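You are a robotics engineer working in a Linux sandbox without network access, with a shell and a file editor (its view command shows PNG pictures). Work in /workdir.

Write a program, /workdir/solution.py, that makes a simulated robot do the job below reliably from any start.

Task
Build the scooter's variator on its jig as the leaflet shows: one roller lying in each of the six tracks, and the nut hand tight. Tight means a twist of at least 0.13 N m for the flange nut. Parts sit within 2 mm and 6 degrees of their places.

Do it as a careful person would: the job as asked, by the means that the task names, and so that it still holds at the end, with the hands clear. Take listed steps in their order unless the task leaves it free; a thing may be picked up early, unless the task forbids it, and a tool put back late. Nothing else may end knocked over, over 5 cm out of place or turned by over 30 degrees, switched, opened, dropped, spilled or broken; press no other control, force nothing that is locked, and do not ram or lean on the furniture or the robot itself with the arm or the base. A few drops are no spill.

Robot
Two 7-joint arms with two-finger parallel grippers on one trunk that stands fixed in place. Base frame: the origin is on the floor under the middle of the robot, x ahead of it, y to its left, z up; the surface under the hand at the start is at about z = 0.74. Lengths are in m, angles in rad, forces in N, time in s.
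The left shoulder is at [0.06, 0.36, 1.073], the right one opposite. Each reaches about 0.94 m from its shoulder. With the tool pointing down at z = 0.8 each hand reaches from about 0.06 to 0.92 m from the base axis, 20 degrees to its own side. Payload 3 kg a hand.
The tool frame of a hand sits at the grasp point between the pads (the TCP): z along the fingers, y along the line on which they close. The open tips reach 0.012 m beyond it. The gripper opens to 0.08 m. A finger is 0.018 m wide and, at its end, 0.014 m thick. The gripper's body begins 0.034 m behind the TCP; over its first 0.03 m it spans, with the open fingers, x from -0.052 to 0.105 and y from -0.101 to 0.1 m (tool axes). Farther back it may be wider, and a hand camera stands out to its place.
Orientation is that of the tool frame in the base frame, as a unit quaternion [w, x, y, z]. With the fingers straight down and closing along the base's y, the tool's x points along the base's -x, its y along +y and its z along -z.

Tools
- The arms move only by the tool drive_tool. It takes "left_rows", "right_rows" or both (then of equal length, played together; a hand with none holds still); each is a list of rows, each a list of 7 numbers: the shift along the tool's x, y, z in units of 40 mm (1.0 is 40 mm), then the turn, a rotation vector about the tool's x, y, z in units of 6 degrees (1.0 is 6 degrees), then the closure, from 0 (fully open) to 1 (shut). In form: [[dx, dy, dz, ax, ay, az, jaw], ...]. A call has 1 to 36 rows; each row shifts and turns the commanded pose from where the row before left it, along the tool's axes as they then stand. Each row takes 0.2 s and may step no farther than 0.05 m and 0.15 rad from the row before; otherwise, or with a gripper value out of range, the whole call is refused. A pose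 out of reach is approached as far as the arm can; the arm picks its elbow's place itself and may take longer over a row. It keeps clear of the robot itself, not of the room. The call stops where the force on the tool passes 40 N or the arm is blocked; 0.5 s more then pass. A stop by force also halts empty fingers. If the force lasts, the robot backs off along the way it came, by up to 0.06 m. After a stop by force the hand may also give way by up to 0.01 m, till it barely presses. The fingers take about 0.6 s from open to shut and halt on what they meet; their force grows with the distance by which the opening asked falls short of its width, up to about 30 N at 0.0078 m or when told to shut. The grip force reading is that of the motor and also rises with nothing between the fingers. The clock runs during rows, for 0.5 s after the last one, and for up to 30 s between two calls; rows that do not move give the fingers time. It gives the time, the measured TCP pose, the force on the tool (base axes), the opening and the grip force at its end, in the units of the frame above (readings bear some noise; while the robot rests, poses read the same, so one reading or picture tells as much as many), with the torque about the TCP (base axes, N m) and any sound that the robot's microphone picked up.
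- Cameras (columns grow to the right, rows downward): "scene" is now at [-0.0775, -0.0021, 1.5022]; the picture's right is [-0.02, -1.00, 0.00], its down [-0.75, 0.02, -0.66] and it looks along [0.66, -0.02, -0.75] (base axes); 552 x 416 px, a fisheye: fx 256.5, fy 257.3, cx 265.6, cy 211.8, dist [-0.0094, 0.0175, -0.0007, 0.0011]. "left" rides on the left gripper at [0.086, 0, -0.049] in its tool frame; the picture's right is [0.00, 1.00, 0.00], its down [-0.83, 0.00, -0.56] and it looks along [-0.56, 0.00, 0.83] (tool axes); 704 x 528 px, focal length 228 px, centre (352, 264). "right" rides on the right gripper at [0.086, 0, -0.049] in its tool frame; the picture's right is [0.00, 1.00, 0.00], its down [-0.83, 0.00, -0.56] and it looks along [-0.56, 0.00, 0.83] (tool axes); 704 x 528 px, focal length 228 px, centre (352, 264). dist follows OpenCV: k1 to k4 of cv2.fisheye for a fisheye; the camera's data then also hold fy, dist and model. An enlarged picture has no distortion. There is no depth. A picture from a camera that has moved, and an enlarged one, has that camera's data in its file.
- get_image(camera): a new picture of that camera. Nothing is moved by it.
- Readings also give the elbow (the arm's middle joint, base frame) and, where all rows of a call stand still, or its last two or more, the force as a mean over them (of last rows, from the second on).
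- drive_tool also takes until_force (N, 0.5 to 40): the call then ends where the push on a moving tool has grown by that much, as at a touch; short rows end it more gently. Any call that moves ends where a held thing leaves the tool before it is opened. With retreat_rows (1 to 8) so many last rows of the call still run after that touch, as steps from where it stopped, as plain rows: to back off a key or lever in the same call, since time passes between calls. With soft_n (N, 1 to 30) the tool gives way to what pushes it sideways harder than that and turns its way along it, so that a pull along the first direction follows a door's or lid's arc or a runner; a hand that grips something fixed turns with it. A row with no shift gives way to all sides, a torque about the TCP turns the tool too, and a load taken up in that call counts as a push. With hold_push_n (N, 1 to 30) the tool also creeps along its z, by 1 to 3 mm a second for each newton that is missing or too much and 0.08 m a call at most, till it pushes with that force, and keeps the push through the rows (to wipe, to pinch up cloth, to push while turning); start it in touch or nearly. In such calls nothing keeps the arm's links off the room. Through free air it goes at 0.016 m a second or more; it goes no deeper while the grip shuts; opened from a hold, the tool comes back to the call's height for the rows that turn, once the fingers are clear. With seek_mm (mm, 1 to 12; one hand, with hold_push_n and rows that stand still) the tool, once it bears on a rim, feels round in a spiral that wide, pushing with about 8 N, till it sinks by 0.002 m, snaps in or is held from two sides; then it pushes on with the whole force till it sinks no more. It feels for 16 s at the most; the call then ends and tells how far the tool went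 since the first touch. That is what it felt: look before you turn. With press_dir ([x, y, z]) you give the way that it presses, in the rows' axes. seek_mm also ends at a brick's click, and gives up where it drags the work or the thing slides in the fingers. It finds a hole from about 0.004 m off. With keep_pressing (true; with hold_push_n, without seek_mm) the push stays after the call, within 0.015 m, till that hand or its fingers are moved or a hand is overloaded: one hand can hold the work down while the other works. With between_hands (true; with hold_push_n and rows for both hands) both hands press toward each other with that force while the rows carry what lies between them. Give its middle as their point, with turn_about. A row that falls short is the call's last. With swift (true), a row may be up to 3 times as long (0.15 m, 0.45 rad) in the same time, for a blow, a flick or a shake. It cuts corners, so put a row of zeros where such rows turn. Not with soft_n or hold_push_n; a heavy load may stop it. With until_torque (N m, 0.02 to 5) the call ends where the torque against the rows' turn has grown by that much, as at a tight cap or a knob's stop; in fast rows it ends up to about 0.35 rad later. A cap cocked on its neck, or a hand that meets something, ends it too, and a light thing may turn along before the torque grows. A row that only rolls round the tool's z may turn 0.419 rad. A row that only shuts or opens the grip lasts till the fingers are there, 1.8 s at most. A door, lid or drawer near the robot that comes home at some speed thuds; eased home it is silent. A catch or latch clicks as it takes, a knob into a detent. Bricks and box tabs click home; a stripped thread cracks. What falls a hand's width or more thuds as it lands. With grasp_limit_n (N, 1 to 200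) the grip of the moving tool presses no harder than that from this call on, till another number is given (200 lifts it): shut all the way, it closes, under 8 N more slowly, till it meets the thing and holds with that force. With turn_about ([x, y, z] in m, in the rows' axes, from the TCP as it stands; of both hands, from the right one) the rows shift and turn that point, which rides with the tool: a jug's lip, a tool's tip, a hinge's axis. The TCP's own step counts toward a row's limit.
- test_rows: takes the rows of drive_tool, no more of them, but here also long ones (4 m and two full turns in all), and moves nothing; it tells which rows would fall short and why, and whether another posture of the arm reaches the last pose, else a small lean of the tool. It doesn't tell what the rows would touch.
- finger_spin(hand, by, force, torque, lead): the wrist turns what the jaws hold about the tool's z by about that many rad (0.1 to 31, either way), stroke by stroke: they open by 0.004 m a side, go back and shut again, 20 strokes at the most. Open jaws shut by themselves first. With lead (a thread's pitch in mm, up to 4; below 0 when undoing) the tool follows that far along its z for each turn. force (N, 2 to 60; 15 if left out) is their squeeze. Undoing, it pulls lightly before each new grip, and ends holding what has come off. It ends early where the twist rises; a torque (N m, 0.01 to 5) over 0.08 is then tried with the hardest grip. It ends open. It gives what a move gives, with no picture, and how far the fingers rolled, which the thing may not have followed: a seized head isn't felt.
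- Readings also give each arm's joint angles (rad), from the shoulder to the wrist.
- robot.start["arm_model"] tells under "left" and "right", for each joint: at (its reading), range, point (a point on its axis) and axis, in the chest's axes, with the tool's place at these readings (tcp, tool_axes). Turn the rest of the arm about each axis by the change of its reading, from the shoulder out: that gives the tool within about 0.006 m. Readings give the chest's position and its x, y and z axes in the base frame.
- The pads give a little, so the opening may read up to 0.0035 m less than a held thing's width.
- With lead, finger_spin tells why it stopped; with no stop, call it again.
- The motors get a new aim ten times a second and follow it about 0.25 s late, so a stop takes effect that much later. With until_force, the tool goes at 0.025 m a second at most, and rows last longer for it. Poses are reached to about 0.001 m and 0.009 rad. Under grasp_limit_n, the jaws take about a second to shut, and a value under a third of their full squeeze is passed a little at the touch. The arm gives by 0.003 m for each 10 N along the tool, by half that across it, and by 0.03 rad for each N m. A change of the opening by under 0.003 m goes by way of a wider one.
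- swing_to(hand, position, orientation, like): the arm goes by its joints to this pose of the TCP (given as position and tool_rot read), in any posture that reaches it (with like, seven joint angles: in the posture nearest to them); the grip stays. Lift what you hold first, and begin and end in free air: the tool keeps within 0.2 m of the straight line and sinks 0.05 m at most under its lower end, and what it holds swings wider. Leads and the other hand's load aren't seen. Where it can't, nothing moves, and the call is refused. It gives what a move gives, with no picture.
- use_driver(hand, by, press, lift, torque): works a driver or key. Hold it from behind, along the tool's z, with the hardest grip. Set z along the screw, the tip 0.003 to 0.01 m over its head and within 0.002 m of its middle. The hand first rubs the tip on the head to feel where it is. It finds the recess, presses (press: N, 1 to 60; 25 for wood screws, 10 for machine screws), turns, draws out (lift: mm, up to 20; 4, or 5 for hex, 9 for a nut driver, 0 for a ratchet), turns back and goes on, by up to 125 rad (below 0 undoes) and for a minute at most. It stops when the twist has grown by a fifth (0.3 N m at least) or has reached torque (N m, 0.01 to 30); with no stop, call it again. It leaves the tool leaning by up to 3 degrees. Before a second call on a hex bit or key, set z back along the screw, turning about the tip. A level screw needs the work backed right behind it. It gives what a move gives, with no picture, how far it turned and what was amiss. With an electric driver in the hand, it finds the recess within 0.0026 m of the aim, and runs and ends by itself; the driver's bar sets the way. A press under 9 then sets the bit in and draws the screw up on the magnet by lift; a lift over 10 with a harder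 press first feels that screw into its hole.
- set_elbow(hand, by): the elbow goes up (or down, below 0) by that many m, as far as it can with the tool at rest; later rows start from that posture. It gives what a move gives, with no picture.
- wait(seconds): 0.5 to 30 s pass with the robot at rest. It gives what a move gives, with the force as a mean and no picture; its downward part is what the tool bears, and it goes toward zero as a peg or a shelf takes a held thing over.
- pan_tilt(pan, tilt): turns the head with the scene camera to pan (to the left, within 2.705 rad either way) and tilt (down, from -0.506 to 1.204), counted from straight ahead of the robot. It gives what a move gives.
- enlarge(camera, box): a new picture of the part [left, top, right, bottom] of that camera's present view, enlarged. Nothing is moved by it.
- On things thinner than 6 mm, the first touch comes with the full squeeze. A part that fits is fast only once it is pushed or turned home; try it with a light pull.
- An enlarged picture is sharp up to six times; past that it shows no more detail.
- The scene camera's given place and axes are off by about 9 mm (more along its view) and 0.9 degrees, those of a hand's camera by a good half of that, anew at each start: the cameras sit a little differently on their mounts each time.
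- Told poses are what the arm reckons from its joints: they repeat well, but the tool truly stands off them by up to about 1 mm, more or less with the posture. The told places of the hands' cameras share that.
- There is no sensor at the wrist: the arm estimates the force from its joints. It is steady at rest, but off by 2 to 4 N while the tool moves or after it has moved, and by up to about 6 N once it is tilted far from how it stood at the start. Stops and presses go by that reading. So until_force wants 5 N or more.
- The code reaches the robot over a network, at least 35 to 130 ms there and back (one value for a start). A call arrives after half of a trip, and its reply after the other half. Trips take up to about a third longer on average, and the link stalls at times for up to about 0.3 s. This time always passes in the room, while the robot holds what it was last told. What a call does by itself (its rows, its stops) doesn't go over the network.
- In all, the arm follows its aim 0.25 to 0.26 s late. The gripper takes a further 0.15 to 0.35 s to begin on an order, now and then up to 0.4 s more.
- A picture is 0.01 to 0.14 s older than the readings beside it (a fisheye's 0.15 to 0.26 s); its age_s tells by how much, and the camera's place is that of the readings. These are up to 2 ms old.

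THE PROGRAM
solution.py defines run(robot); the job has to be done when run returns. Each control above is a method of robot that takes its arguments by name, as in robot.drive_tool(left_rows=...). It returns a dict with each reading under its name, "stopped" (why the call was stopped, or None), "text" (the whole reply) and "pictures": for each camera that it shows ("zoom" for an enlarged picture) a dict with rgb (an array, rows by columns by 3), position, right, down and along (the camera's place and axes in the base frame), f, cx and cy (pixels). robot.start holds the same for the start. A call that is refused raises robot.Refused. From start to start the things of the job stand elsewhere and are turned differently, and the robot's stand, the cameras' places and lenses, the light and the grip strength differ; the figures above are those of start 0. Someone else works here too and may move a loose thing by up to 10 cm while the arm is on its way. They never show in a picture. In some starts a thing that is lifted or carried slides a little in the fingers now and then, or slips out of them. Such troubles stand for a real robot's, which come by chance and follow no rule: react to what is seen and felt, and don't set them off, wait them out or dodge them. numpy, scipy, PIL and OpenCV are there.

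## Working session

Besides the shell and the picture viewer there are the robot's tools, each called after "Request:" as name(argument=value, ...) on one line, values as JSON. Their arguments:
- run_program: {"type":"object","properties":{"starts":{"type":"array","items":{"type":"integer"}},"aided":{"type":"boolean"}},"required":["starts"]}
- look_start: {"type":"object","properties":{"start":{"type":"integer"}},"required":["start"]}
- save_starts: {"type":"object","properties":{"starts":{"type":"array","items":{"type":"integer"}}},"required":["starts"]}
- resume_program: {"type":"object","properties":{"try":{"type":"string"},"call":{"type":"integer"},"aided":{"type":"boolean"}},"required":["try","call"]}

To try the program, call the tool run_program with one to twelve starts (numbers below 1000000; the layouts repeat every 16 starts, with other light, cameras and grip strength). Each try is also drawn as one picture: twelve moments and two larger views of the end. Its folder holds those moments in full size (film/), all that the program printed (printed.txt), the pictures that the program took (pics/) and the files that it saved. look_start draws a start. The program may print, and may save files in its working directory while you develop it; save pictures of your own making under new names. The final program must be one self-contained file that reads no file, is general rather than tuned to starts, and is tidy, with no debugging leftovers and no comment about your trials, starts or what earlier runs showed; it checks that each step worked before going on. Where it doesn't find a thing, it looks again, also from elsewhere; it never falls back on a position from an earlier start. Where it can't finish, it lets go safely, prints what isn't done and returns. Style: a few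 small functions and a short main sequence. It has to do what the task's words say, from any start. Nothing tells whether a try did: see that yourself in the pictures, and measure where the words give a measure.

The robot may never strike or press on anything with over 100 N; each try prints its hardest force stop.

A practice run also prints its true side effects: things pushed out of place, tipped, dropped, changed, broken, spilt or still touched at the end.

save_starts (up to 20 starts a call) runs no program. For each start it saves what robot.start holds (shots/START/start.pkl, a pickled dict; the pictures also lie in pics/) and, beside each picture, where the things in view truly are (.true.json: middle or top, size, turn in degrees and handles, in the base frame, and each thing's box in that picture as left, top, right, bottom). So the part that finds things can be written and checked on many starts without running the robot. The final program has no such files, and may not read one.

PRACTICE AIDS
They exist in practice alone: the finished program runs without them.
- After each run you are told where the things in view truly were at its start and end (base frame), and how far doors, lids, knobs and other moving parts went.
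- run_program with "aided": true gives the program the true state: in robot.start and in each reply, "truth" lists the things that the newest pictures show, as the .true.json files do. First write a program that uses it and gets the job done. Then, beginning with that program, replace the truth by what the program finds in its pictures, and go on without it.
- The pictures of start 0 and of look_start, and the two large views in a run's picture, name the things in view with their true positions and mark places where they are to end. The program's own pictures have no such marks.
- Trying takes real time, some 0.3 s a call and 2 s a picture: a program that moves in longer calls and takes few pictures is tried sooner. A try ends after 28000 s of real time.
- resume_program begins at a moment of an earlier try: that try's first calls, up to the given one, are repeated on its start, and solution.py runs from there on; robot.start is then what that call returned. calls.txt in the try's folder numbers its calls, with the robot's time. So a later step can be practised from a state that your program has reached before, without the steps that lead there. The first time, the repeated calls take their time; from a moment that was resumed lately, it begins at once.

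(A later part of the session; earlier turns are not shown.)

```bash
cd /workdir; cat src/3_vision.py src/4_hand.py
```

```text
# -------------------------------------------------------------------- vision

class View:
    """A picture of a hand camera, with the poses of the camera and the tool."""

    def __init__(self, picture, tool, mount, gap, white):
        self.rgb, self.focal, self.white = picture["rgb"], picture["f"], white
        self.centre = np.array([picture["cx"], picture["cy"]]) - 0.5
        self.tool, self.camera, self.gap = tool, tool @ mount, gap
        self.eye = self.camera[:3, 3]
        self.levels, self.screens = {}, []  # screens: blocks that may hide what is looked for

    def pixels(self, points):
        q = (points - self.eye) @ self.camera[:3, :3]
        return q[..., :2] / np.maximum(q[..., 2:], 1) * self.focal + self.centre

    def on_level(self, pixels, z):
        """The points at height z that show at some pixels."""
        rays = (pixels - self.centre) / self.focal @ self.camera[:3, :2].T + self.camera[:3, 2]
        return self.eye + rays * (z - self.eye[2]) / np.minimum(rays[..., 2:], -1e-3)

    def scale(self, point):
        """Pixels to the mm at a point."""
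        return self.focal / ((point - self.eye) @ self.camera[:3, 2])

    def shows(self, points):
        """Which points are in the picture and not behind the hand."""
        uv = self.pixels(points)
        shown = ((uv > 2) & (uv < np.array(self.rgb.shape[1::-1]) - 3)).all(axis=-1)
        here, eye = apply(inv(self.tool), points), apply(inv(self.tool), self.eye)
        for x in (-9.5, 0, 9.5):
            part = (x - here[..., 0]) / (eye[0] - here[..., 0])
            y, z = np.moveaxis(here + (eye - here) * part[..., None], -1, 0)[1:]
            y = np.abs(y) - self.gap / 2 - np.clip(-7 - z, 0, 17) * 0.6
            shown &= ~((part > 0) & (part < 1) & ((z < -32) | ((z < 12.5) & (y > -0.3) & (y < 15.5))))
        return shown

    def sees(self, points):
        """Which points are shown, and not behind a screen either."""
        sight = points[:, None] + unit(self.eye - points)[:, None] * np.arange(1.5, 60, 2)[:, None]
        return np.all([self.shows(points)] + [block.distance(sight).min(axis=1) > 0 for block in self.screens], axis=0)

    def colours(self, points):
        uv = self.pixels(points).astype(np.float32)[None]
        return cv2.remap(self.rgb, uv, None, cv2.INTER_LINEAR, borderMode=cv2.BORDER_REPLICATE)[0]

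    def tinted(self, colours, tint):
        """Which colours have a tint, by the light that makes the label white."""
        red, green, blue = np.moveaxis(np.log((colours + 1.0) / self.white), -1, 0)
        return np.hypot((red - blue - tint[0]) / tint[2], (green - (red + blue) / 2 - tint[1]) / tint[3]) < 1

    def patches(self, tint, size, least, region, known=(), level=TABLE + 12):
        """Yields the pixels, fullest first, where a tint fills a least share of a square this many mm wide.

        known: bodies (sets of points) to leave out; the caller may add to them on the way."""
        colours = cv2.resize(self.rgb, None, fx=0.25, fy=0.25, interpolation=cv2.INTER_AREA)
        pixels = np.moveaxis(np.indices(colours.shape[:2])[::-1], 0, -1) * 4 + 1.5
        mask = np.float32(self.tinted(colours, tint) & region(self.on_level(pixels, level)))
        width = int(size * self.scale(self.on_level(pixels.mean(axis=(0, 1)), level - 12)) / 8) * 2 + 1
        for _ in range(12):
            for points in known:
                if self.shows(points).any():
                    cv2.fillConvexPoly(mask, cv2.convexHull(np.int32(self.pixels(points) / 4)), 0)
            fill = cv2.blur(mask, (width, width), borderType=cv2.BORDER_CONSTANT)
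            _, most, _, (u, v) = cv2.minMaxLoc(cv2.GaussianBlur(fill, (0, 0), width / 6))
            if most < least:
                return
            yield pixels[v, u]
            cv2.circle(mask, (u, v), width * 3 // 4, 0, -1)

    def level(self, shrink):
        """The picture's slopes at 1 / shrink of its size, their noise, and a map of its
        edges as complex numbers: strength up to 1, and twice the normal's angle."""
        if shrink not in self.levels:
            image = cv2.GaussianBlur(np.sqrt(self.rgb.astype(np.float32) + 4), (0, 0), 0.45 * shrink + 0.5)
            image = cv2.warpAffine(image, np.eye(2, 3) / shrink, (round(image.shape[1] / shrink),
                                                                 round(image.shape[0] / shrink)),
                                   borderMode=cv2.BORDER_REPLICATE)
            gx, gy = (cv2.Scharr(image, -1, *order) / 32 for order in ((1, 0), (0, 1)))
            double = ((gx + 1j * gy) ** 2).sum(axis=2)
            size = np.sqrt(np.abs(double)).astype(np.float32) + 1e-6
            noise = 2.5 * np.median(size) + 0.02
            crest = (size / cv2.dilate(size, np.ones((3, 3)))) ** 2
            edges = double / (size ** 2 + (1.5 * noise) ** 2) * crest
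            self.levels[shrink] = gx, gy, noise, edges.astype(np.complex64)
        return self.levels[shrink]

    def outline(self, shape, T):
        """The visible edge points of a posed shape, their pixels and their normals there."""
        points, directions = shape.edges(apply(inv(T), self.eye))
        world = apply(T, points)
        shown = self.sees(world) if self.screens else self.shows(world)
        uv = self.pixels(world[shown])
        along = unit(self.pixels(apply(T, points[shown] + 0.1 * directions[shown])) - uv)
        return points[shown], uv, along[:, ::-1] * (1, -1)

    def crossings(self, uv, normals, shrink, span):
        """Offsets and strengths of the edges that cross the normals near the pixels."""
        gx, gy, noise, _ = self.level(shrink)
        steps = np.arange(-span - 1, span + 2)
        at = (uv[:, None] / shrink + normals[:, None] * steps[:, None]).astype(np.float32)
        gx, gy = (cv2.remap(g, at, None, cv2.INTER_LINEAR) for g in (gx, gy))
        nx, ny = normals.T[:, :, None, None]
        across, aside = norm(gx * nx + gy * ny, axis=2), norm(gx * ny - gy * nx, axis=2)[:, 1:-1]
        before, here, after = across[:, :-2], across[:, 1:-1], across[:, 2:]
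        peak = (here > before) & (here >= after)
        offsets = steps[1:-1] + peak * (after - before) / (4 * here - 2 * before - 2 * after + 1e-9 + ~peak)
        size = np.maximum(here - 1.5 * aside, 0) ** 2
        return offsets * shrink, peak * size / (size + noise ** 2)


def grain_in(view, shape, T):
    """How far the picture may be shrunk for a search of this shape."""
    return max(1.0, round(2 * view.scale(T[:3, 3]) * shape.grain) / 2)


def search(view, shape, guesses, reach):
    """Slides each guessed pose over the picture by up to reach; gives (score, pose), best first."""
    shrink = grain_in(view, shape, guesses[0])
    span = int(reach * view.scale(guesses[0][:3, 3]) / shrink) + 1
    edges = np.pad(view.level(shrink)[3], span + 1)
    slides = np.mgrid[-span:span + 1, -span:span + 1].reshape(2, -1)
    found = []
    for T in guesses:
        _, uv, normals = view.outline(shape, T)
        if len(uv) < 12:
            continue
        u, v = np.round(uv / shrink).astype(int).T + span + 1
        met = edges.take((v * edges.shape[1] + u)[:, None] + slides[1] * edges.shape[1] + slides[0])
        scores = ((normals @ (1, -1j)).astype(np.complex64) ** 2 @ met).real / len(uv)
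        middle = apply(T, shape.middle)
        moved = view.on_level(view.pixels(middle) + slides[:, scores.argmax()] * shrink, middle[2])
        found.append((scores.max(), shift(moved - middle) @ T))
    return sorted(found, key=lambda item: -item[0])


def refine(view, shape, T, slack, axes=np.eye(4)):
    """Fits a shape's edges to the picture's; gives (share of edges met, pose).

    slack: how far it is likely to shift along and turn about the given axes."""
    middle = placed(axes, apply(T, shape.middle))
    start = inv(middle) @ T
    slack = np.maximum(np.array(slack, float), 1e-4)
    x, coarse = np.zeros(6), grain_in(view, shape, T)

    def posed(change):
        return middle @ shift(change[:3]) @ turn(change[3:]) @ start

    for shrink in (coarse, max(1.0, round(coarse) / 2), max(1.0, round(coarse / 2) / 2)):
        points, uv, normals = view.outline(shape, posed(x))
        if len(uv) < 12:
            return 0.0, T
        slopes = np.stack([((view.pixels(apply(posed(x + 0.01 * e), points)) - uv) * normals).sum(1) * 100
                           for e in np.eye(6)], axis=1)
        offsets, strengths = view.crossings(uv, normals, shrink, 6)
        step = np.zeros(6)
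        for width in np.geomspace(2.2, 0.7, 8) * shrink:
            votes = strengths * np.exp(-0.5 * ((offsets - (slopes @ step)[:, None]) / width) ** 2)
            total = votes.sum(axis=1) + 1e-9
            weighted = slopes.T * total / (total + 0.3) / (3 * width) ** 2
            step = np.linalg.solve(weighted @ slopes + np.diag(slack ** -2),
                                   weighted @ ((votes * offsets).sum(axis=1) / total) - x / slack ** 2)
        x = x + step
    misses = (offsets - (slopes @ step)[:, None]) / shrink
    return (strengths * np.exp(-0.5 * misses ** 2)).max(axis=1).mean(), posed(x)


def locate(view, shape, guesses, reach, slack, keep=3):
    """The best fit (score, pose) of a shape near some guessed poses."""
    fits = [refine(view, shape, T, slack) for _, T in search(view, shape, guesses, reach)[:keep]]
    return max(fits, key=lambda fit: fit[0], default=(0.0, guesses[0]))


LENS = np.array([[0, -0.8271, -0.5621, 86], [1, 0, 0, 0], [0, -0.5621, 0.8271, -49], [0, 0, 0, 1]])


def fit_mount(views, seen, jig):
    """The camera's pose on the hand, and the jig's, under which all views of the jig agree.

    seen: the jig's pose as fitted in each view. Also gives each view's error."""
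    marks = np.vstack([rectangle(-63, 63, 78, 16)[:4], circle(45, 38.7, corners=4)[:4], [Z * 105] * 2])
    local = [apply(inv(view.camera) @ T, marks) for view, T in zip(views, seen)]

    def unpack(x):
        return LENS @ shift(x[:3]) @ turn(x[3:6]), jig @ shift(x[6:9]) @ turn(Z * x[9])

    def errors(x):
        mount, T = unpack(x)
        misses = []
        for view, true in zip(views, local):
            q = apply(inv(view.tool @ mount) @ T, marks)
            misses.append((q[:, :2] / q[:, 2:] - true[:, :2] / true[:, 2:]) * true[:, 2:])
        return np.ravel(misses)

    x = least_squares(errors, np.zeros(10), loss="soft_l1", f_scale=0.3).x
    return *unpack(x), np.sqrt((errors(x).reshape(len(views), -1) ** 2).mean(axis=1))


# --------------------------------------------------------------------- hands

OPENING = 7.0  # how much wider than a part the jaws stand around it

# Points on a finger, from its shut to its open place, and on the rest of the hand.
FINGER = np.vstack([[(side * x, y, z) for x, z in ((9, -7), (9, -2), (9, 3), (9, 7.5), (7.7, 10.7), (4.5, 12))
                     for side in (-1, 1) for y in np.linspace(0, 14 + OPENING / 2, 6)],
                    lattice([0], np.linspace(0, 14 + OPENING / 2, 6), [12]),
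                    lattice((-10, 0, 10), (0, 8, 16, 23), [-15]), lattice((-10, 0, 10), (0, 10, 20, 29), [-24])])
BODY = np.vstack([lattice((-14, -5, 5, 14), range(-100, 101, 10), [-31]),
                  lattice((-24, 24), range(-102, 103, 17), [-43]), lattice((-33, 33), range(-102, 103, 34), (-65, -95)),
                  lattice((-54, -43, -32), (-21, -7, 7, 21), [-42]), lattice([-56], (-21, 0, 21), (-58, -75)),
                  lattice((45, 58), (-20, 0, 20), [-55]), lattice((70, 82), range(-26, 27, 13), [-41]),
                  lattice((95, 107), range(-26, 27, 13), [-47]), lattice([115], (-26, 0, 26), [-75])]
                 + [circle(68, z, corners=8)[:-1] for z in (-125, -190, -255)])


def hand_points(gap):
    finger = FINGER + Y * gap / 2
    return np.vstack([finger, finger * (1, -1, 1), BODY])


def attitude(yaw, tip=0.0):
    """The tool pointing down, turned by yaw and tipped about its closing line (camera up)."""
    return turn(Z * yaw) @ turn(Y * (180 + tip))


def taut(heights):
    """The heights of a string pulled tight over some heights."""
    string = heights.copy()
    for a, b in itertools.combinations(range(len(heights)), 2):
        string[a:b + 1] = np.maximum(string[a:b + 1], np.linspace(heights[a], heights[b], b - a + 1))
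    return string


class Hand:
    """One arm with its gripper and camera."""

    def __init__(self, robot, side):
        self.robot, self.side = robot, side
        self.sign = 1 if side == "left" else -1
        self.shoulder = np.array([60, 360 * self.sign, 1073])
        self.home = shift((400, 480 * self.sign, 1000)) @ attitude(0)
        self.reading, self.jaw = robot.start, 0.0
        self.mount, self.offset, self.white = LENS, np.zeros(3), np.ones(3)
        self.aim, self.load = self.pose, None  # load: the part that it holds, in the tool's frame

    def call(self, control, **arguments):
        try:
            return control(**arguments)
        except self.robot.Refused as refusal:
            raise Mishap(f"the robot refused a call: {refusal}") from refusal

    def read(self, name):
        return self.reading[f"{self.side}_{name}"]

    @property
    def pose(self):
        T = shift(np.array(self.read("position")) * 1000 + self.offset)
        T[:3, :3] = Rotation.from_quat(np.roll(self.read("tool_rot"), -1)).as_matrix()
        return T

    @property
    def gap(self):
        return self.read("width") * 1000

    def posture(self, T):
        """Shoulder to wrist distance, and the three wrist angles, with the elbow up."""
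        z = T[..., :3, 2]
        forearm = flange = T[..., :3, 3] - 207 * z - self.shoulder
        for _ in range(4):
            out = unit(forearm - z * dot(forearm, z)[..., None])
            wrist = flange - 88 * out
            length = norm(wrist, axis=-1)
            bend = 0.21 + np.arccos(np.minimum((length ** 2 + 392.8 ** 2 - 326.6 ** 2) / (785.6 * length), 1))
            hinge = unit(np.cross(Z, wrist))
            forearm = unit(wrist * np.cos(bend)[..., None] + np.cross(hinge, wrist) * np.sin(bend)[..., None])
        roll = -self.sign * np.degrees(np.arctan2(dot(T[..., :3, 1], out), -dot(T[..., :3, 0], out)))
        return length, angle_between(hinge, np.cross(out, z)), angle_between(forearm, z), wrap(roll + 45) - 45

    def strain(self, T):
        """How awkward poses are: 0 is easy, and 1 is the limit of the arm."""
        length, twist, bend, roll = self.posture(T)
        parts = [(length - 660) / 54, (360 - length) / 80, (twist - 25) / 95, (30 - bend) / 25,
                 (np.abs(roll + 45) - 115) / 40]
        return norm(np.maximum(parts, 0), 4, axis=0)

    def split(self, T):
        """An orientation as a lean from straight down and a yaw within the wrist's range."""
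        lean = swing(-Z, T[:3, 2])
        yaw = bearing(-(inv(lean) @ T)[:3, 0])
        nominal = bearing(T[:3, 3] - self.shoulder) + self.sign * self.posture(T)[3]
        return turn_vector(lean), nominal + wrap(yaw - nominal)

    def path(self, start, end, step):
        """Poses from start to end, eased at both ends, that keep the wrist in its range."""
        (lean, yaw), (lean_end, yaw_end) = self.split(start), self.split(end)
        way = end[:3, 3] - start[:3, 3]
        ease = 0.7 if step > 10 else 0.0
        rows = max(norm(way) / step, np.hypot(norm(lean_end - lean), yaw_end - yaw) / 8)
        parts = np.linspace(0, 1, int(rows * (1 + 0.57 * ease)) + 2)[1:]
        return [shift(start[:3, 3] + way * s) @ turn(lean + (lean_end - lean) * s)
                @ attitude(yaw + (yaw_end - yaw) * s)
                for s in (1 - ease) * parts + ease * parts ** 2 * (3 - 2 * parts)]

    def rows(self, poses, stride):
        """The robot's rows for some poses, cut up where they would be too long."""
        rows = []
        for a, b in zip([self.aim] + poses, poses):
            way, rotation = (inv(a) @ b)[:3, 3], turn_vector(inv(a) @ b)
            count = int(max(norm(way) / 49, norm(rotation) / 8.5) / stride) + 1
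            rows += [[*(apply(turn(-rotation * k / count), way) / count / 40).tolist(),
                      *(rotation / count / 6).tolist(), self.jaw] for k in range(count)]
        return rows

    def play(self, poses, trust=0.0, **options):
        """Drives through the poses; gives the reason for a stop, if any.

        trust: the share by which the robot takes its next start from where the tool came to rest."""
        rows = self.rows(poses, 3 if options.get("swift") else 1)
        for k in range(0, len(rows), 36):
            self.reading = self.call(self.robot.drive_tool, **{f"{self.side}_rows": rows[k:k + 36]}, **options)
            if self.load and self.gap < 5:
                name, self.load = self.load.shape.name, None
                raise Mishap(f"the {name} has slipped out of the fingers")
            if self.reading["stopped"]:
                self.aim = self.pose
                return self.reading["stopped"]
        miss = inv(poses[-1]) @ self.pose
        if norm(miss[:3, 3]) > 6:
            self.aim = self.pose
            return "out of reach"
        self.aim = poses[-1] @ shift(trust * miss[:3, 3]) @ turn(trust * turn_vector(miss))
        return None

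    def follow(self, poses):
        """Drives through free air."""
        stop = self.play(poses + poses[-1:], 0.3)
        if stop:
            raise Mishap(f"the {self.side} hand was stopped: {stop}")

    def move(self, goal, step=45.0):
        self.follow(self.path(self.aim, goal, step))

    def feel(self, goal, step=4.0, force=8.0):
        """Goes down slowly till it touches something; gives the height that is left."""
        self.play(self.path(self.aim, goal, step), until_force=force)
        return self.pose[2, 3] - goal[2, 3]

    def travel(self, goal, blocks, land=True):
        """Goes to a pose, or else to just over it, as low as the blocks on the way allow."""
        poses = np.array([self.aim] + self.path(self.aim, goal, 45))
        points = hand_points(max(self.gap, 80 * (1 - self.jaw)))
        points = apply(poses, np.vstack([points, self.load.corners]) if self.load else points)
        floor = np.full(points.shape[:2], TABLE + 58)
        for block in blocks:
            if block.summit > TABLE + 45:
                near = block.distance(points * (1, 1, 0) + Z * block.frame[2, 3]) < 28
                floor[near] = np.maximum(floor[near], block.summit + 15)
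        lifts = taut(np.maximum(floor - points[..., 2], 0).max(axis=1))
        route = [raised(T, lift) for T, lift in zip(poses, lifts)]
        self.follow(self.path(self.aim, route[0], 25) + route[1:] + (self.path(route[-1], goal, 25) if land else []))

    def set_gap(self, gap, move=True):
        self.jaw = float(np.clip(1 - gap / 80, 0, 1))
        if move:
            self.play([self.aim])

    def viewing(self, eye, attitudes):
        """An easy pose, in one of some attitudes, that brings the camera as near to a point as may be."""
        back = unit((self.shoulder - eye) * (1, 1, 0))
        poses = np.array([placed(T, eye + back * pull - (T @ self.mount)[:3, 3])
                          for pull in range(0, 300, 10) for T in attitudes])
        return poses[np.maximum(self.strain(poses), 0.8).argmin()]

    def facing(self, point, distance, yaw, tip=0.0):
        """The same for a camera that faces a point from a distance."""
        return self.viewing(point - distance * (attitude(yaw, tip) @ self.mount)[:3, 2], [attitude(yaw, tip)])

    def look(self, point, radius):
        """An enlarged view of what lies within a radius of a point."""
        q = apply(inv(self.pose @ self.mount), np.vstack([circle(radius, 0), circle(0, radius / 2)]) + point)
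        uv = np.clip(q[:, :2] / np.maximum(q[:, 2:], 1) * 228 + (352, 264), 0, (704, 528))
        half = np.array([352, 264]) * max(1 / 6, *np.ptp(uv, axis=0) / (704, 528))
        middle = np.clip((uv.min(axis=0) + uv.max(axis=0)) / 2, half, (704, 528) - half)
        frame = [*(middle - half).tolist(), *(middle + half).tolist()]
        picture = self.call(self.robot.enlarge, camera=self.side, box=frame)["pictures"]["zoom"]
        lens = np.eye(4)
        lens[:3, :3] = Rotation.from_matrix(np.stack([picture[k] for k in ("right", "down", "along")], 1)).as_matrix()
        return View(picture, placed(lens @ inv(LENS), self.pose[:3, 3]), self.mount, self.gap, self.white)
```

```bash
cd /workdir; cat src/5_bench.py src/6_plan.py
```

```text
# ----------------------------------------------------------------- the bench

TABLE_TOP = box(0, 2000, -2000, 2000, TABLE)
# In the jig's frame: its white label, the room that the work takes, and what stands behind it.
LABEL = strokes([rectangle(-68, -60, 47, 14.2)], 1)[0]
WORK = np.vstack([circle(47, 36), circle(47, 78), circle(8, 108)])
FURNITURE = [box(36, 450, -585, -214, 90), box(175, 450, -220, 240, 260), box(50, 450, 200, 390, 35),
             box(68, 450, 440, 700, 45)]
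# The pegs and rails on the right and the left board, and how high parts lie on their pegs.
PEGS = {-1: [box(x - 5, x + 5, y - 9, y + 9, 17) for x in (0, 60) for y in (-80, 0, 80)]
        + [Block(19, 3, frame=shift((-60, y, 0))) for y in (-80, 0, 80)],
        1: [Block(26, 7, frame=shift((-60, y, 0))) for y in (-95, -30, 35, 100)]
        + [Block(26, 10, frame=shift((38, y, 0))) for y in (-65, 70)]}
STANDS = {SHIM: 10, WASHER: 10, PLATE: 11.5}

# The leaflet's steps, with the number of parts.
ORDER = {SHIM: 1, SLEEVE: 1, SHEAVE: 1, ROLLER: 6, PLATE: 1, BUSH: 3, WASHER: 1, NUT: 1}
# Heights over the table at which the parts on the shaft sit (the nut before it is turned), and are let go.
SEATS = {SHIM: 47, SLEEVE: 49, SHEAVE: 49.2, PLATE: 76.4, WASHER: 89.2, NUT: 99}
RELEASES = {SHIM: 72, SLEEVE: 56, SHEAVE: 52, PLATE: 78, WASHER: 95, NUT: 98}
SHAFT_TIP, NUT_SEAT = 104.5, 92
# The seats on the sheave. A roller's x points outward and its y up.
ON_SHEAVE = {ROLLER: [turn(Z * a) @ shift((21.4, 0, 17.8)) @ turn(X * 90) @ shift(-ROLLER.middle) for a in TRACKS],
             BUSH: [shift(pin + Z * 24.8) for pin in PINS]}
SHEAVE_YAW = 62  # a pin toward the label, once the nut has dragged it round a little


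class Part:
    """A shape at a pose, and how well it fitted a picture there."""

    def __init__(self, shape, pose, score=1.0):
        self.shape, self.pose, self.score = shape, pose, score
        self.middle, self.corners = apply(pose, shape.middle), apply(pose, shape.corners)
        self.blocks = [block.moved(pose) for block in shape.blocks]
        self.hull = self.middle + 1.15 * (apply(pose, shape.points) - self.middle)

    def overlaps(self, other):
        return norm((self.middle - other.middle)[:2]) < max(self.shape.radius, other.shape.radius) + 3


def on_its_side(T):
    """A lying part's pose, rolled so that its y is level, as the jaws will roll it."""
    roll = -np.degrees(np.arctan2(T[2, 1], -T[2, 0]))
    return T @ turn(Z * roll) if abs(T[2, 2]) < 0.5 else T


class Bench:
    """What is known of the table: the jig and what is built on it, the boards and the loose parts."""

    def __init__(self, hands):
        self.hands, self.jig, self.furniture = hands, None, []
        self.boards, self.sightings, self.built = {}, [], []
        self.last_place = np.zeros(3)
        self.setbacks, self.patience, self.chance = 0, 30, np.random.default_rng(0)

    def whim(self, count):
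        """Random costs that grow with each setback, so that what failed isn't tried the same way again."""
        return self.chance.random(count) * min(self.setbacks, 4)

    def fitted(self, shape):
        return [part for part in self.built if part.shape is shape]

    def move_built(self, part, T):
        """Corrects the pose of a built part; what lies on the sheave goes round with it."""
        change = T @ inv(part.pose)
        self.built = [Part(other.shape, change @ other.pose, other.score)
                      if other is part or (other.shape in (ROLLER, PLATE, BUSH) and part.shape is SHEAVE) else other
                      for other in self.built]

    @staticmethod
    def settled(shape, T):
        """A part that was let go just over the table, as it will come to rest."""
        spot = apply(T, shape.middle) * (1, 1, 0) + Z * (TABLE - 0.5)
        upright = abs(T[2, 2]) > 0.5
        return Part(shape, shape.resting(spot, 0 if upright else 90, bearing(T[:3, 0 if upright else 2])), 0.99)

    def missing(self, shape):
        """How many parts of a shape are still to be built in."""
        return ORDER[shape] - len(self.fitted(shape))

    def on_shaft(self, height, yaw):
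        return shift(apply(self.jig, Z * height)) @ turn(Z * yaw)

    def on_work(self, points):
        return norm((points - self.jig[:3, 3])[..., :2], axis=-1) < 43

    def is_free(self, shape, seat):
        return not any(Part(shape, seat).overlaps(part) for part in self.fitted(shape))

    def seats(self, shape):
        """The poses in which the parts of a shape are to sit."""
        if shape in ON_SHEAVE:
            return [self.fitted(SHEAVE)[0].pose @ seat for seat in ON_SHEAVE[shape]]
        if shape is PLATE:
            return [self.on_shaft(SEATS[shape], bearing(self.fitted(SHEAVE)[0].pose[:3, 0]))]
        return [self.on_shaft(SEATS[shape], bearing(self.jig[:3, 0]) + SHEAVE_YAW)]

    def free_seats(self, shape):
        return [seat for seat in self.seats(shape) if self.is_free(shape, seat)]

    def screened(self, view, shape):
        """A view of the work, set up to leave out what its other parts hide of a shape."""
        view.screens = self.furniture[len(FURNITURE) + 1:] + [
            block for part in self.built if part.shape is not shape for block in part.blocks]
        return view

    @property
    def loose(self):
        """The loose parts: the best sightings, one for each place and no more of a shape than there are."""
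        parts = []
        for part in sorted(self.sightings, key=lambda part: -part.score):
            if (sum(other.shape is part.shape for other in parts) < self.missing(part.shape)
                    and not any(part.overlaps(other) for other in parts)):
                parts.append(part)
        return parts

    def set_jig(self, jig):
        self.jig = jig
        self.furniture = [block.moved(jig) for block in FURNITURE + JIG.blocks]

    def blocks(self, but=None):
        """All obstacles, but for one part."""
        parts = self.loose + self.built + list(self.boards.values())
        parts = [part for part in parts if part is not but]
        return ([TABLE_TOP] + self.furniture + [block for part in parts for block in part.blocks]
                + [peg.moved(board.pose) for side, board in self.boards.items() for peg in PEGS[side]])

    def open_ground(self, points):
        """Which points lie over the table's top, clear of the furniture and of the jig's bright spots."""
        x, y, _ = np.moveaxis(apply(inv(self.jig), points), -1, 0)
        clear = [block.distance(points) > 0 for block in self.furniture[:len(FURNITURE)]]
        return np.all(clear + [np.abs(x + 22) < 208, np.abs(y) < 610,
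                               np.hypot(np.abs(x) - 63, np.abs(y) - 78) > 9,
                               (np.abs(x + 63) > 9) | (np.abs(y) > 53)], axis=0)

    def supports(self, shape, view, pixel, height):
        """The points on which a part can rest if it shows at a pixel and its middle is so high."""
        slabs = [board.blocks[0] for board in self.boards.values()] + [JIG.blocks[0].moved(self.jig)]
        found = []
        for slab, lift in [(None, 0)] + [(slab, slab.top + stand) for slab in slabs
                                         for stand in {0, STANDS.get(shape, 0)}]:
            point = view.on_level(pixel, TABLE + lift + height) * (1, 1, 0) + Z * (TABLE + 6)
            if slab.distance(point) < 4 if slab else all(other.distance(point) > -2 for other in slabs):
                found.append(point + Z * (lift - 6))
        return found

    def recognise(self, view, pixel, shape, reach):
        """The part of a shape, at rest in any way, that best fits the picture near a pixel."""
        sag = 6 if shape.period == 120 else 0.7
        fits = [(0.0, np.eye(4))]
        for rests in shape.rests:
            tilt = sag if abs(rests[0][2, 2]) > 0.5 else 5
            for point in self.supports(shape, view, pixel, apply(rests[0], shape.middle)[2]):
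                fits.append(locate(view, shape, [shift(point) @ T for T in rests], reach, (5, 5, sag, tilt, tilt, 10)))
        score, T = max(fits, key=lambda fit: fit[0])
        return Part(shape, on_its_side(T), score)

    def find_board(self, view, side):
        for pixel in itertools.islice(view.patches(WOOD, 200, 0.5, self.open_ground), 1):
            point = view.on_level(pixel, TABLE + 12) - Z * 12
            guesses = [shift(point + X * x) @ T for T in BOARD.rests[0] for x in (-20, 20)]
            score, T = locate(view, BOARD, guesses, 45, (9, 9, 0.3, 0.1, 0.1, 3))
            if score > 0.5:
                self.boards[side] = Part(BOARD, T @ turn(Z * 180 * (T[0, 0] < 0)), score)

    def find_parts(self, view):
        """Takes note of the loose parts in a picture."""
        known = [apply(self.jig, WORK)] + [part.hull for part in self.loose if part.score > 0.7]
        for shapes in ([SHEAVE], [PLATE], [ROLLER], [BUSH, NUT, SLEEVE, SHIM, WASHER]):
            size, least, reach = (70, 0.3, 22) if shapes[0].period == 120 else (15, 0.15, 9)
            shapes = [shape for shape in shapes if self.missing(shape)]
            for pixel in view.patches(shapes[0].tint, size, least, self.open_ground, known) if shapes else ():
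                parts = [self.recognise(view, pixel, shape, reach) for shape in shapes]
                parts = [part for part in parts if part.score > (0.3 if part.shape is ROLLER else 0.42)]
                known += [part.hull for part in sorted(parts, key=lambda part: part.score)[-1:]]
                self.sightings += [part for part in parts if self.open_ground(part.middle * (1, 1, 0) + Z * 750)
                                   and view.shows(part.middle + circle(14, 0)).all()]

    def refit(self, view):
        """Corrects the poses of the sheave and the plate by a picture of the work."""
        for shape in (SHEAVE, PLATE):
            for part in self.fitted(shape):
                score, T = locate(self.screened(view, shape), shape, [part.pose @ turn(Z * a) for a in (0, -4, 4, -8, 8)],
                                  1, (0.5, 0.5, 0.3, 0.3, 0.3, 5))
                if score > 0.45:
                    self.move_built(part, T)

    def check_seat(self, view, shape, seat):
        """Takes note of the part that sits in a seat, or is caught above it."""
        lifts = np.arange(0, TABLE + SHAFT_TIP + 2 - seat[2, 3], 2.5)
        guesses = [raised(T, lift) for T in spun(seat, shape.period, 6) for lift in lifts]
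        score, T = locate(self.screened(view, shape), shape, guesses, 1, (0.5, 0.5, 1.5, 2, 2, 5), keep=5)
        off = apply(T, shape.middle) - apply(seat, shape.middle)
        if score > 0.45 and norm(off[:2]) < 2.5:
            (self.built if off[2] < (3 if shape in (BUSH, NUT) else 2) else self.sightings).append(Part(shape, T))

    def check_track(self, view, seat):
        """Takes note of whether a roller lies in a track, if the track is in sight."""
        back = apply(seat, lattice((-3, 0, 3), [7.7], (3, 5, 8, 10)))
        seen = self.screened(view, ROLLER).sees(back)
        if seen.mean() < 0.5:
            return
        self.built = [part for part in self.built if part.shape is not ROLLER or not part.overlaps(Part(ROLLER, seat))]
        if view.tinted(view.colours(back[seen]), BLUE).mean() > 0.4:
            middle = seat @ shift(ROLLER.middle)
            guesses = [raised(middle, lift) @ turn(way) @ shift(-ROLLER.middle)
                       for way, lift in ((Y * 0, 0), (Y * 90, 3.6), (Y * 45, 5), (Y * -45, 5), (X * 90, 6.5))]
            fits = [locate(view, ROLLER, [T], 2, (1, 1, 1, 4, 4, 4)) for T in guesses]
            if fits[0][0] > max(0.3, *(score for score, _ in fits[1:])):
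                self.built.append(Part(ROLLER, fits[0][1]))

    def find_stray(self, view, shape):
        """Takes note of a small part that lies on the work, out of its place."""
        top = TABLE + (78.5 if self.fitted(PLATE) else 66)
        known, fits = [part.hull for part in self.fitted(shape)], [(0.0, None)]
        for pixel in view.patches(shape.tint, 15, 0.3, self.on_work, known, top + 7):
            spot = view.on_level(pixel, top + 7) - Z * 7
            guesses = [shape.resting(spot, tilt, yaw) for tilt in (0, 30, 60, 90, 180) for yaw in range(0, 360, 20)]
            fits.append(locate(self.screened(view, shape), shape, guesses, 8, (3, 3, 2, 15, 15, 15), keep=6))
        score, T = max(fits, key=lambda fit: fit[0])
        if score > (0.3 if shape is ROLLER else 0.6):
            self.sightings.append(Part(shape, T))

    def forget(self, point, radius, axes=(1, 1, 0)):
        self.sightings = [part for part in self.sightings if norm((part.middle - point) * axes) > radius]


# ------------------------------------------------------------------ planning

class Grip(NamedTuple):
    """A way to hold a part: the tool's pose in the part's frame."""
    tool: np.ndarray
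    width: float
    cost: float


class Plan(NamedTuple):
    """A way to take a part from its pose (start) to another (goal), which may be a stop on the table."""
    cost: float
    hand: Hand
    part: Part
    grip: Grip
    start: np.ndarray
    goal: np.ndarray = None
    stopover: bool = False


def clearance(tools, width, blocks):
    """How close the hand comes to some blocks at each of some poses, up to 8."""
    body = hand_points(width)
    x, y, z = np.moveaxis(tools[:, :3, :3] @ body.T + tools[:, :3, 3:], 1, 0).reshape(3, -1).astype(np.float32)
    owners, room = np.repeat(np.arange(len(tools)), len(body)), np.full(len(tools), 8.0)
    for block in sorted(blocks, key=lambda block: -block.summit):
        low = z < block.summit + 8
        if low.mean() < 0.7 if len(z) else False:
            x, y, z, owners, low = x[low], y[low], z[low], owners[low], low[low]
        reach = np.abs(block.frame[:2, :3]) @ (*np.add(block.half, block.radius), block.top) + 8
        near = low & (np.abs(x - float(block.frame[0, 3])) < reach[0]) & (np.abs(y - float(block.frame[1, 3])) < reach[1])
        np.minimum.at(room, owners[near], block.distance(np.stack([x[near], y[near], z[near]], axis=1)))
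    return room


def tightness(room):
    return np.where(room > 0.05, 4 * np.exp(-np.abs(room) / 1.5), np.inf)


def side_grips(shape, width, span, heights, spins=(0,), most=180):
    """Grips across a part's axis, within a span of its height, with the tool tipped by up to most."""
    line = np.outer(np.linspace(*span, 12), Z)
    grips = []
    for tip, height, x in itertools.product(TIPS[np.abs(TIPS) <= most], heights, (-4.5, -2, 0, 2, 4.5)):
        tool = shift(Z * height) @ attitude(spins[0], tip) @ shift((-x, 0, -7.5))
        u, _, w = apply(inv(tool), line).T
        depths = np.minimum(4.5 - np.hypot(np.maximum(np.abs(u) - 4.5, 0), np.maximum(w - 7.5, 0)), w + 7)
        hold = min(1, np.clip(depths / 2.5, 0, 1).mean() * max(1, (span[1] - span[0]) / 8))
        for T in [turn(Z * (spin - spins[0])) @ tool for spin in spins] if hold > 0.25 else ():
            own = tightness(clearance(T[None], width + 0.3, shape.blocks[1:]))[0]
            grips += [Grip(T, width, 1.5 / hold - 1.5 + own + abs(u.mean()) / 10)] * int(own < np.inf)
    return grips


TIPS = np.array([0, 180] + [sign * tip for sign in (1, -1)
                            for tip in (10, 20, 30, 38, 45, 60, 75, 90, 105, 120, 135, 150, 165)])
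GRIPS = {
    SHIM: side_grips(SHIM, 27, (0.4, 1.6), (-0.5, 4.7), most=45),
    WASHER: side_grips(WASHER, 22, (0.4, 2.1), (1, 4.7), most=45),
    SLEEVE: side_grips(SLEEVE, 20, (0.5, 27.5), (19, 24), most=90),
    SHEAVE: side_grips(SHEAVE, 27, (17.8, 25.5), [23.7], (0, 60), 45),
    PLATE: side_grips(PLATE, 25.6, (2, 12.3), [9.5], range(0, 120, 15), 45),
    BUSH: side_grips(BUSH, 15.5, (5.5, 14.6), (7, 10, 12, 14, 16.5)),
    NUT: side_grips(NUT, 19, (1.6, 14), (9, 12, 15), most=90) + side_grips(NUT, 23, (0.3, 1.6), (1, 5)),
    PIN: side_grips(PIN, 5.8, (29, 37.7), [34.5], most=45),
    ROLLER: side_grips(ROLLER, 16, (0.8, 12.2), (6.5, 9), most=90)
    + [Grip(shift(ROLLER.middle) @ turn(X * 90) @ shift((-side * x, 0, -z)), 13, cost) for side in (-1, 1)
       for x, z, cost in ((2, 12, 0), (4.5, 14, 0.3), (7, 13, 0.3), (7, 14.5, 0.5), (2, 16.5, 3), (9.5, 11, 1))],
}
PINCHES = [Grip(attitude(yaw, tip) @ turn(X * roll) @ shift((-x, 0, -z)), 0, cost + abs(roll) / 10)
           for yaw in range(0, 360, 15) for tip in (0, 15, -15, 30, -30, 45) for roll in (0, 15, -15)
           for x, z, cost in ((0, 9, 6), (4.5, 9, 6.5), (-4.5, 9, 6.5), (0, 12, 7.5), (6.5, 11.5, 8), (-6.5, 11.5, 8),
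                              (0, 14, 11), (7, 13.5, 12), (-7, 13.5, 12))]


def hold_costs(hand, tools, width, blocks):
    """How hard it is for a hand to stand at some poses; infinite where it can't."""
    lean = angle_between(tools[..., :3, 2], -Z)
    costs = np.where(lean < 62, (lean / 25) ** 2 + 6 * np.maximum(-tools[..., 2, 0], 0), np.inf)
    strain, roll = hand.strain(tools[costs < np.inf]), hand.posture(tools[costs < np.inf])[3]
    costs[costs < np.inf] += np.where(strain < 0.88, 4 * strain ** 2 + ((roll + 10) / 200) ** 2, np.inf)
    costs[costs < np.inf] += tightness(clearance(tools[costs < np.inf], width, blocks))
    return costs


def best_holds(hand, shape, grips, places, blocks):
    """For each grip (all of one width), the least cost of it at one of some places (cost, pose), and that pose."""
    poses = (np.array([pose for _, pose in places])[:, None] @ shape.likenesses).reshape(-1, 4, 4)
    costs = hold_costs(hand, poses[:, None] @ np.array([grip.tool for grip in grips]), grips[0].width, blocks)
    costs += np.repeat([cost for cost, _ in places], len(shape.likenesses))[:, None]
    return costs.min(axis=0), poses[costs.argmin(axis=0)]


def cheapest(plans):
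    return min((plan for plan in plans if plan and plan.cost < np.inf), key=lambda plan: plan.cost, default=None)


def pick_plans(bench, hands, part):
    """The ways to take hold of a part, grouped by hand and width; their goals are left open."""
    groups = []
    for hand in hands:
        for _, grips in itertools.groupby(GRIPS[part.shape], lambda grip: grip.width):
            grips = list(grips)
            costs, starts = best_holds(hand, part.shape, grips, [(0, part.pose)], bench.blocks(part))
            costs += bench.whim(len(costs)) + 20 * max(0.5 - part.score, 0)
            groups.append([Plan(cost + grip.cost, hand, part, grip, start)
                           for cost, grip, start in zip(costs, grips, starts) if cost < np.inf])
    return [group for group in groups if group]


def pinch_plans(bench, hands, part):
    """The same for a rough pinch, heedless of how it lies, that gets a small part out of a corner."""
    tools = shift(part.middle) @ np.array([pinch.tool for pinch in PINCHES])
    width, groups = 2 * part.shape.radius + 1, []
    for hand in hands if part.shape in (ROLLER, BUSH, NUT) else ():
        costs = hold_costs(hand, tools, width, bench.blocks(part))
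        costs += [pinch.cost for pinch in PINCHES] + bench.whim(len(costs))
        groups.append([Plan(costs[k], hand, part, Grip(inv(part.pose) @ tools[k], width, 0), part.pose)
                       for k in np.argsort(costs)[:8] if costs[k] < np.inf])
    return [group for group in groups if group]


def complete(bench, groups, goals):
    """The best of some ways to hold a part by which it can be brought to one of some goals."""
    plans = []
    for group in groups:
        hand, part = group[0].hand, group[0].part
        costs, ends = best_holds(hand, part.shape, [plan.grip for plan in group], goals, bench.blocks(part))
        plans += [plan._replace(cost=plan.cost + cost, goal=end) for plan, cost, end in zip(group, costs, ends)]
    return cheapest(plans)


def free_spot(bench, part):
    """A roomy place on the table that both hands reach well."""
    spots = apply(bench.jig, lattice(range(-200, 41, 15), range(-450, 451, 15), [5]))
    room = np.min([block.distance(spots) for block in bench.blocks(part) if block is not TABLE_TOP], axis=0)
    room = np.minimum(room, spots[:, 0] - bench.jig[0, 3] + 245) - part.shape.radius
    tools = np.array([shift(spot) @ attitude(0) for spot in spots])
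    costs = sum(hand.strain(tools) for hand in bench.hands) + norm(spots - bench.jig[:3, 3], axis=1) / 300
    return spots[(costs - np.minimum(room, 45) / 10 + bench.whim(len(spots)) / 4).argmin()] * (1, 1, 0) + Z * TABLE


def plan_stopover(bench, groups, goals):
    """A way to set a part down so that it can then be brought to a goal, or at least lies better."""
    part = groups[0][0].part
    shape, spot, plans = part.shape, free_spot(bench, part), []
    for tilt in [0] * (shape is not ROLLER) + [90] * (len(shape.rests) > 1):
        for yaw in range(0, 360, 30) if tilt else range(0, max(shape.period, 1), 15):
            rest = shape.resting(spot, tilt, yaw)
            askew = ([shape.resting(spot, tilt + more, yaw) for more in (-18, 18)] if tilt else
                     [shape.resting(spot, 15, a) for a in range(0, 360, 45)])
            plan = complete(bench, groups, [(3, rest)] + [(5, T) for T in askew if len(shape.rests) > 1])
            if plan and not any(other.cost < plan.cost + 2 for other in plans):
                onward = complete(bench, pick_plans(bench, bench.hands, Part(shape, rest)), goals)
                plans.append(plan._replace(cost=plan.cost + (onward.cost if onward else 25), stopover=True))
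        if plans and cheapest(plans).cost < 18:
            break
    return cheapest(plans)


def releases(shape, seat):
    """The places (cost, pose) at which a part may be let go over its seat."""
    if shape is ROLLER:
        return [(0.6 * (up - 6), seat @ shift((out, up, 0)))
                for out, up in ((1, 6.2), (1, 7.2), (1, 8.2), (1, 9.7), (1, 11.5), (2, 14), (3, 18), (3.5, 24.5))]
    if shape is BUSH:
        return [(0, seat)]
    goal = raised(seat, RELEASES[shape] - SEATS[shape])
    others = spun(goal, shape.period, 15) if shape is not PLATE else []
    return [(0, goal)] + [(1.5 * (shape is SHEAVE), T) for T in others[1:]]


def choose(bench, parts, goals):
    """The best way to bring one of some parts to one of some goals, or nearer to it."""
    holds = [pick_plans(bench, bench.hands, part) for part in parts]
    plans = [complete(bench, groups, goals) for groups in holds]
    for part, groups in zip(parts, holds):
        if not any(plan and plan.cost < 12 for plan in plans):
            groups = groups + pinch_plans(bench, bench.hands, part)
            plans += [plan_stopover(bench, groups, goals)] if groups else []
    return cheapest(plans)
```

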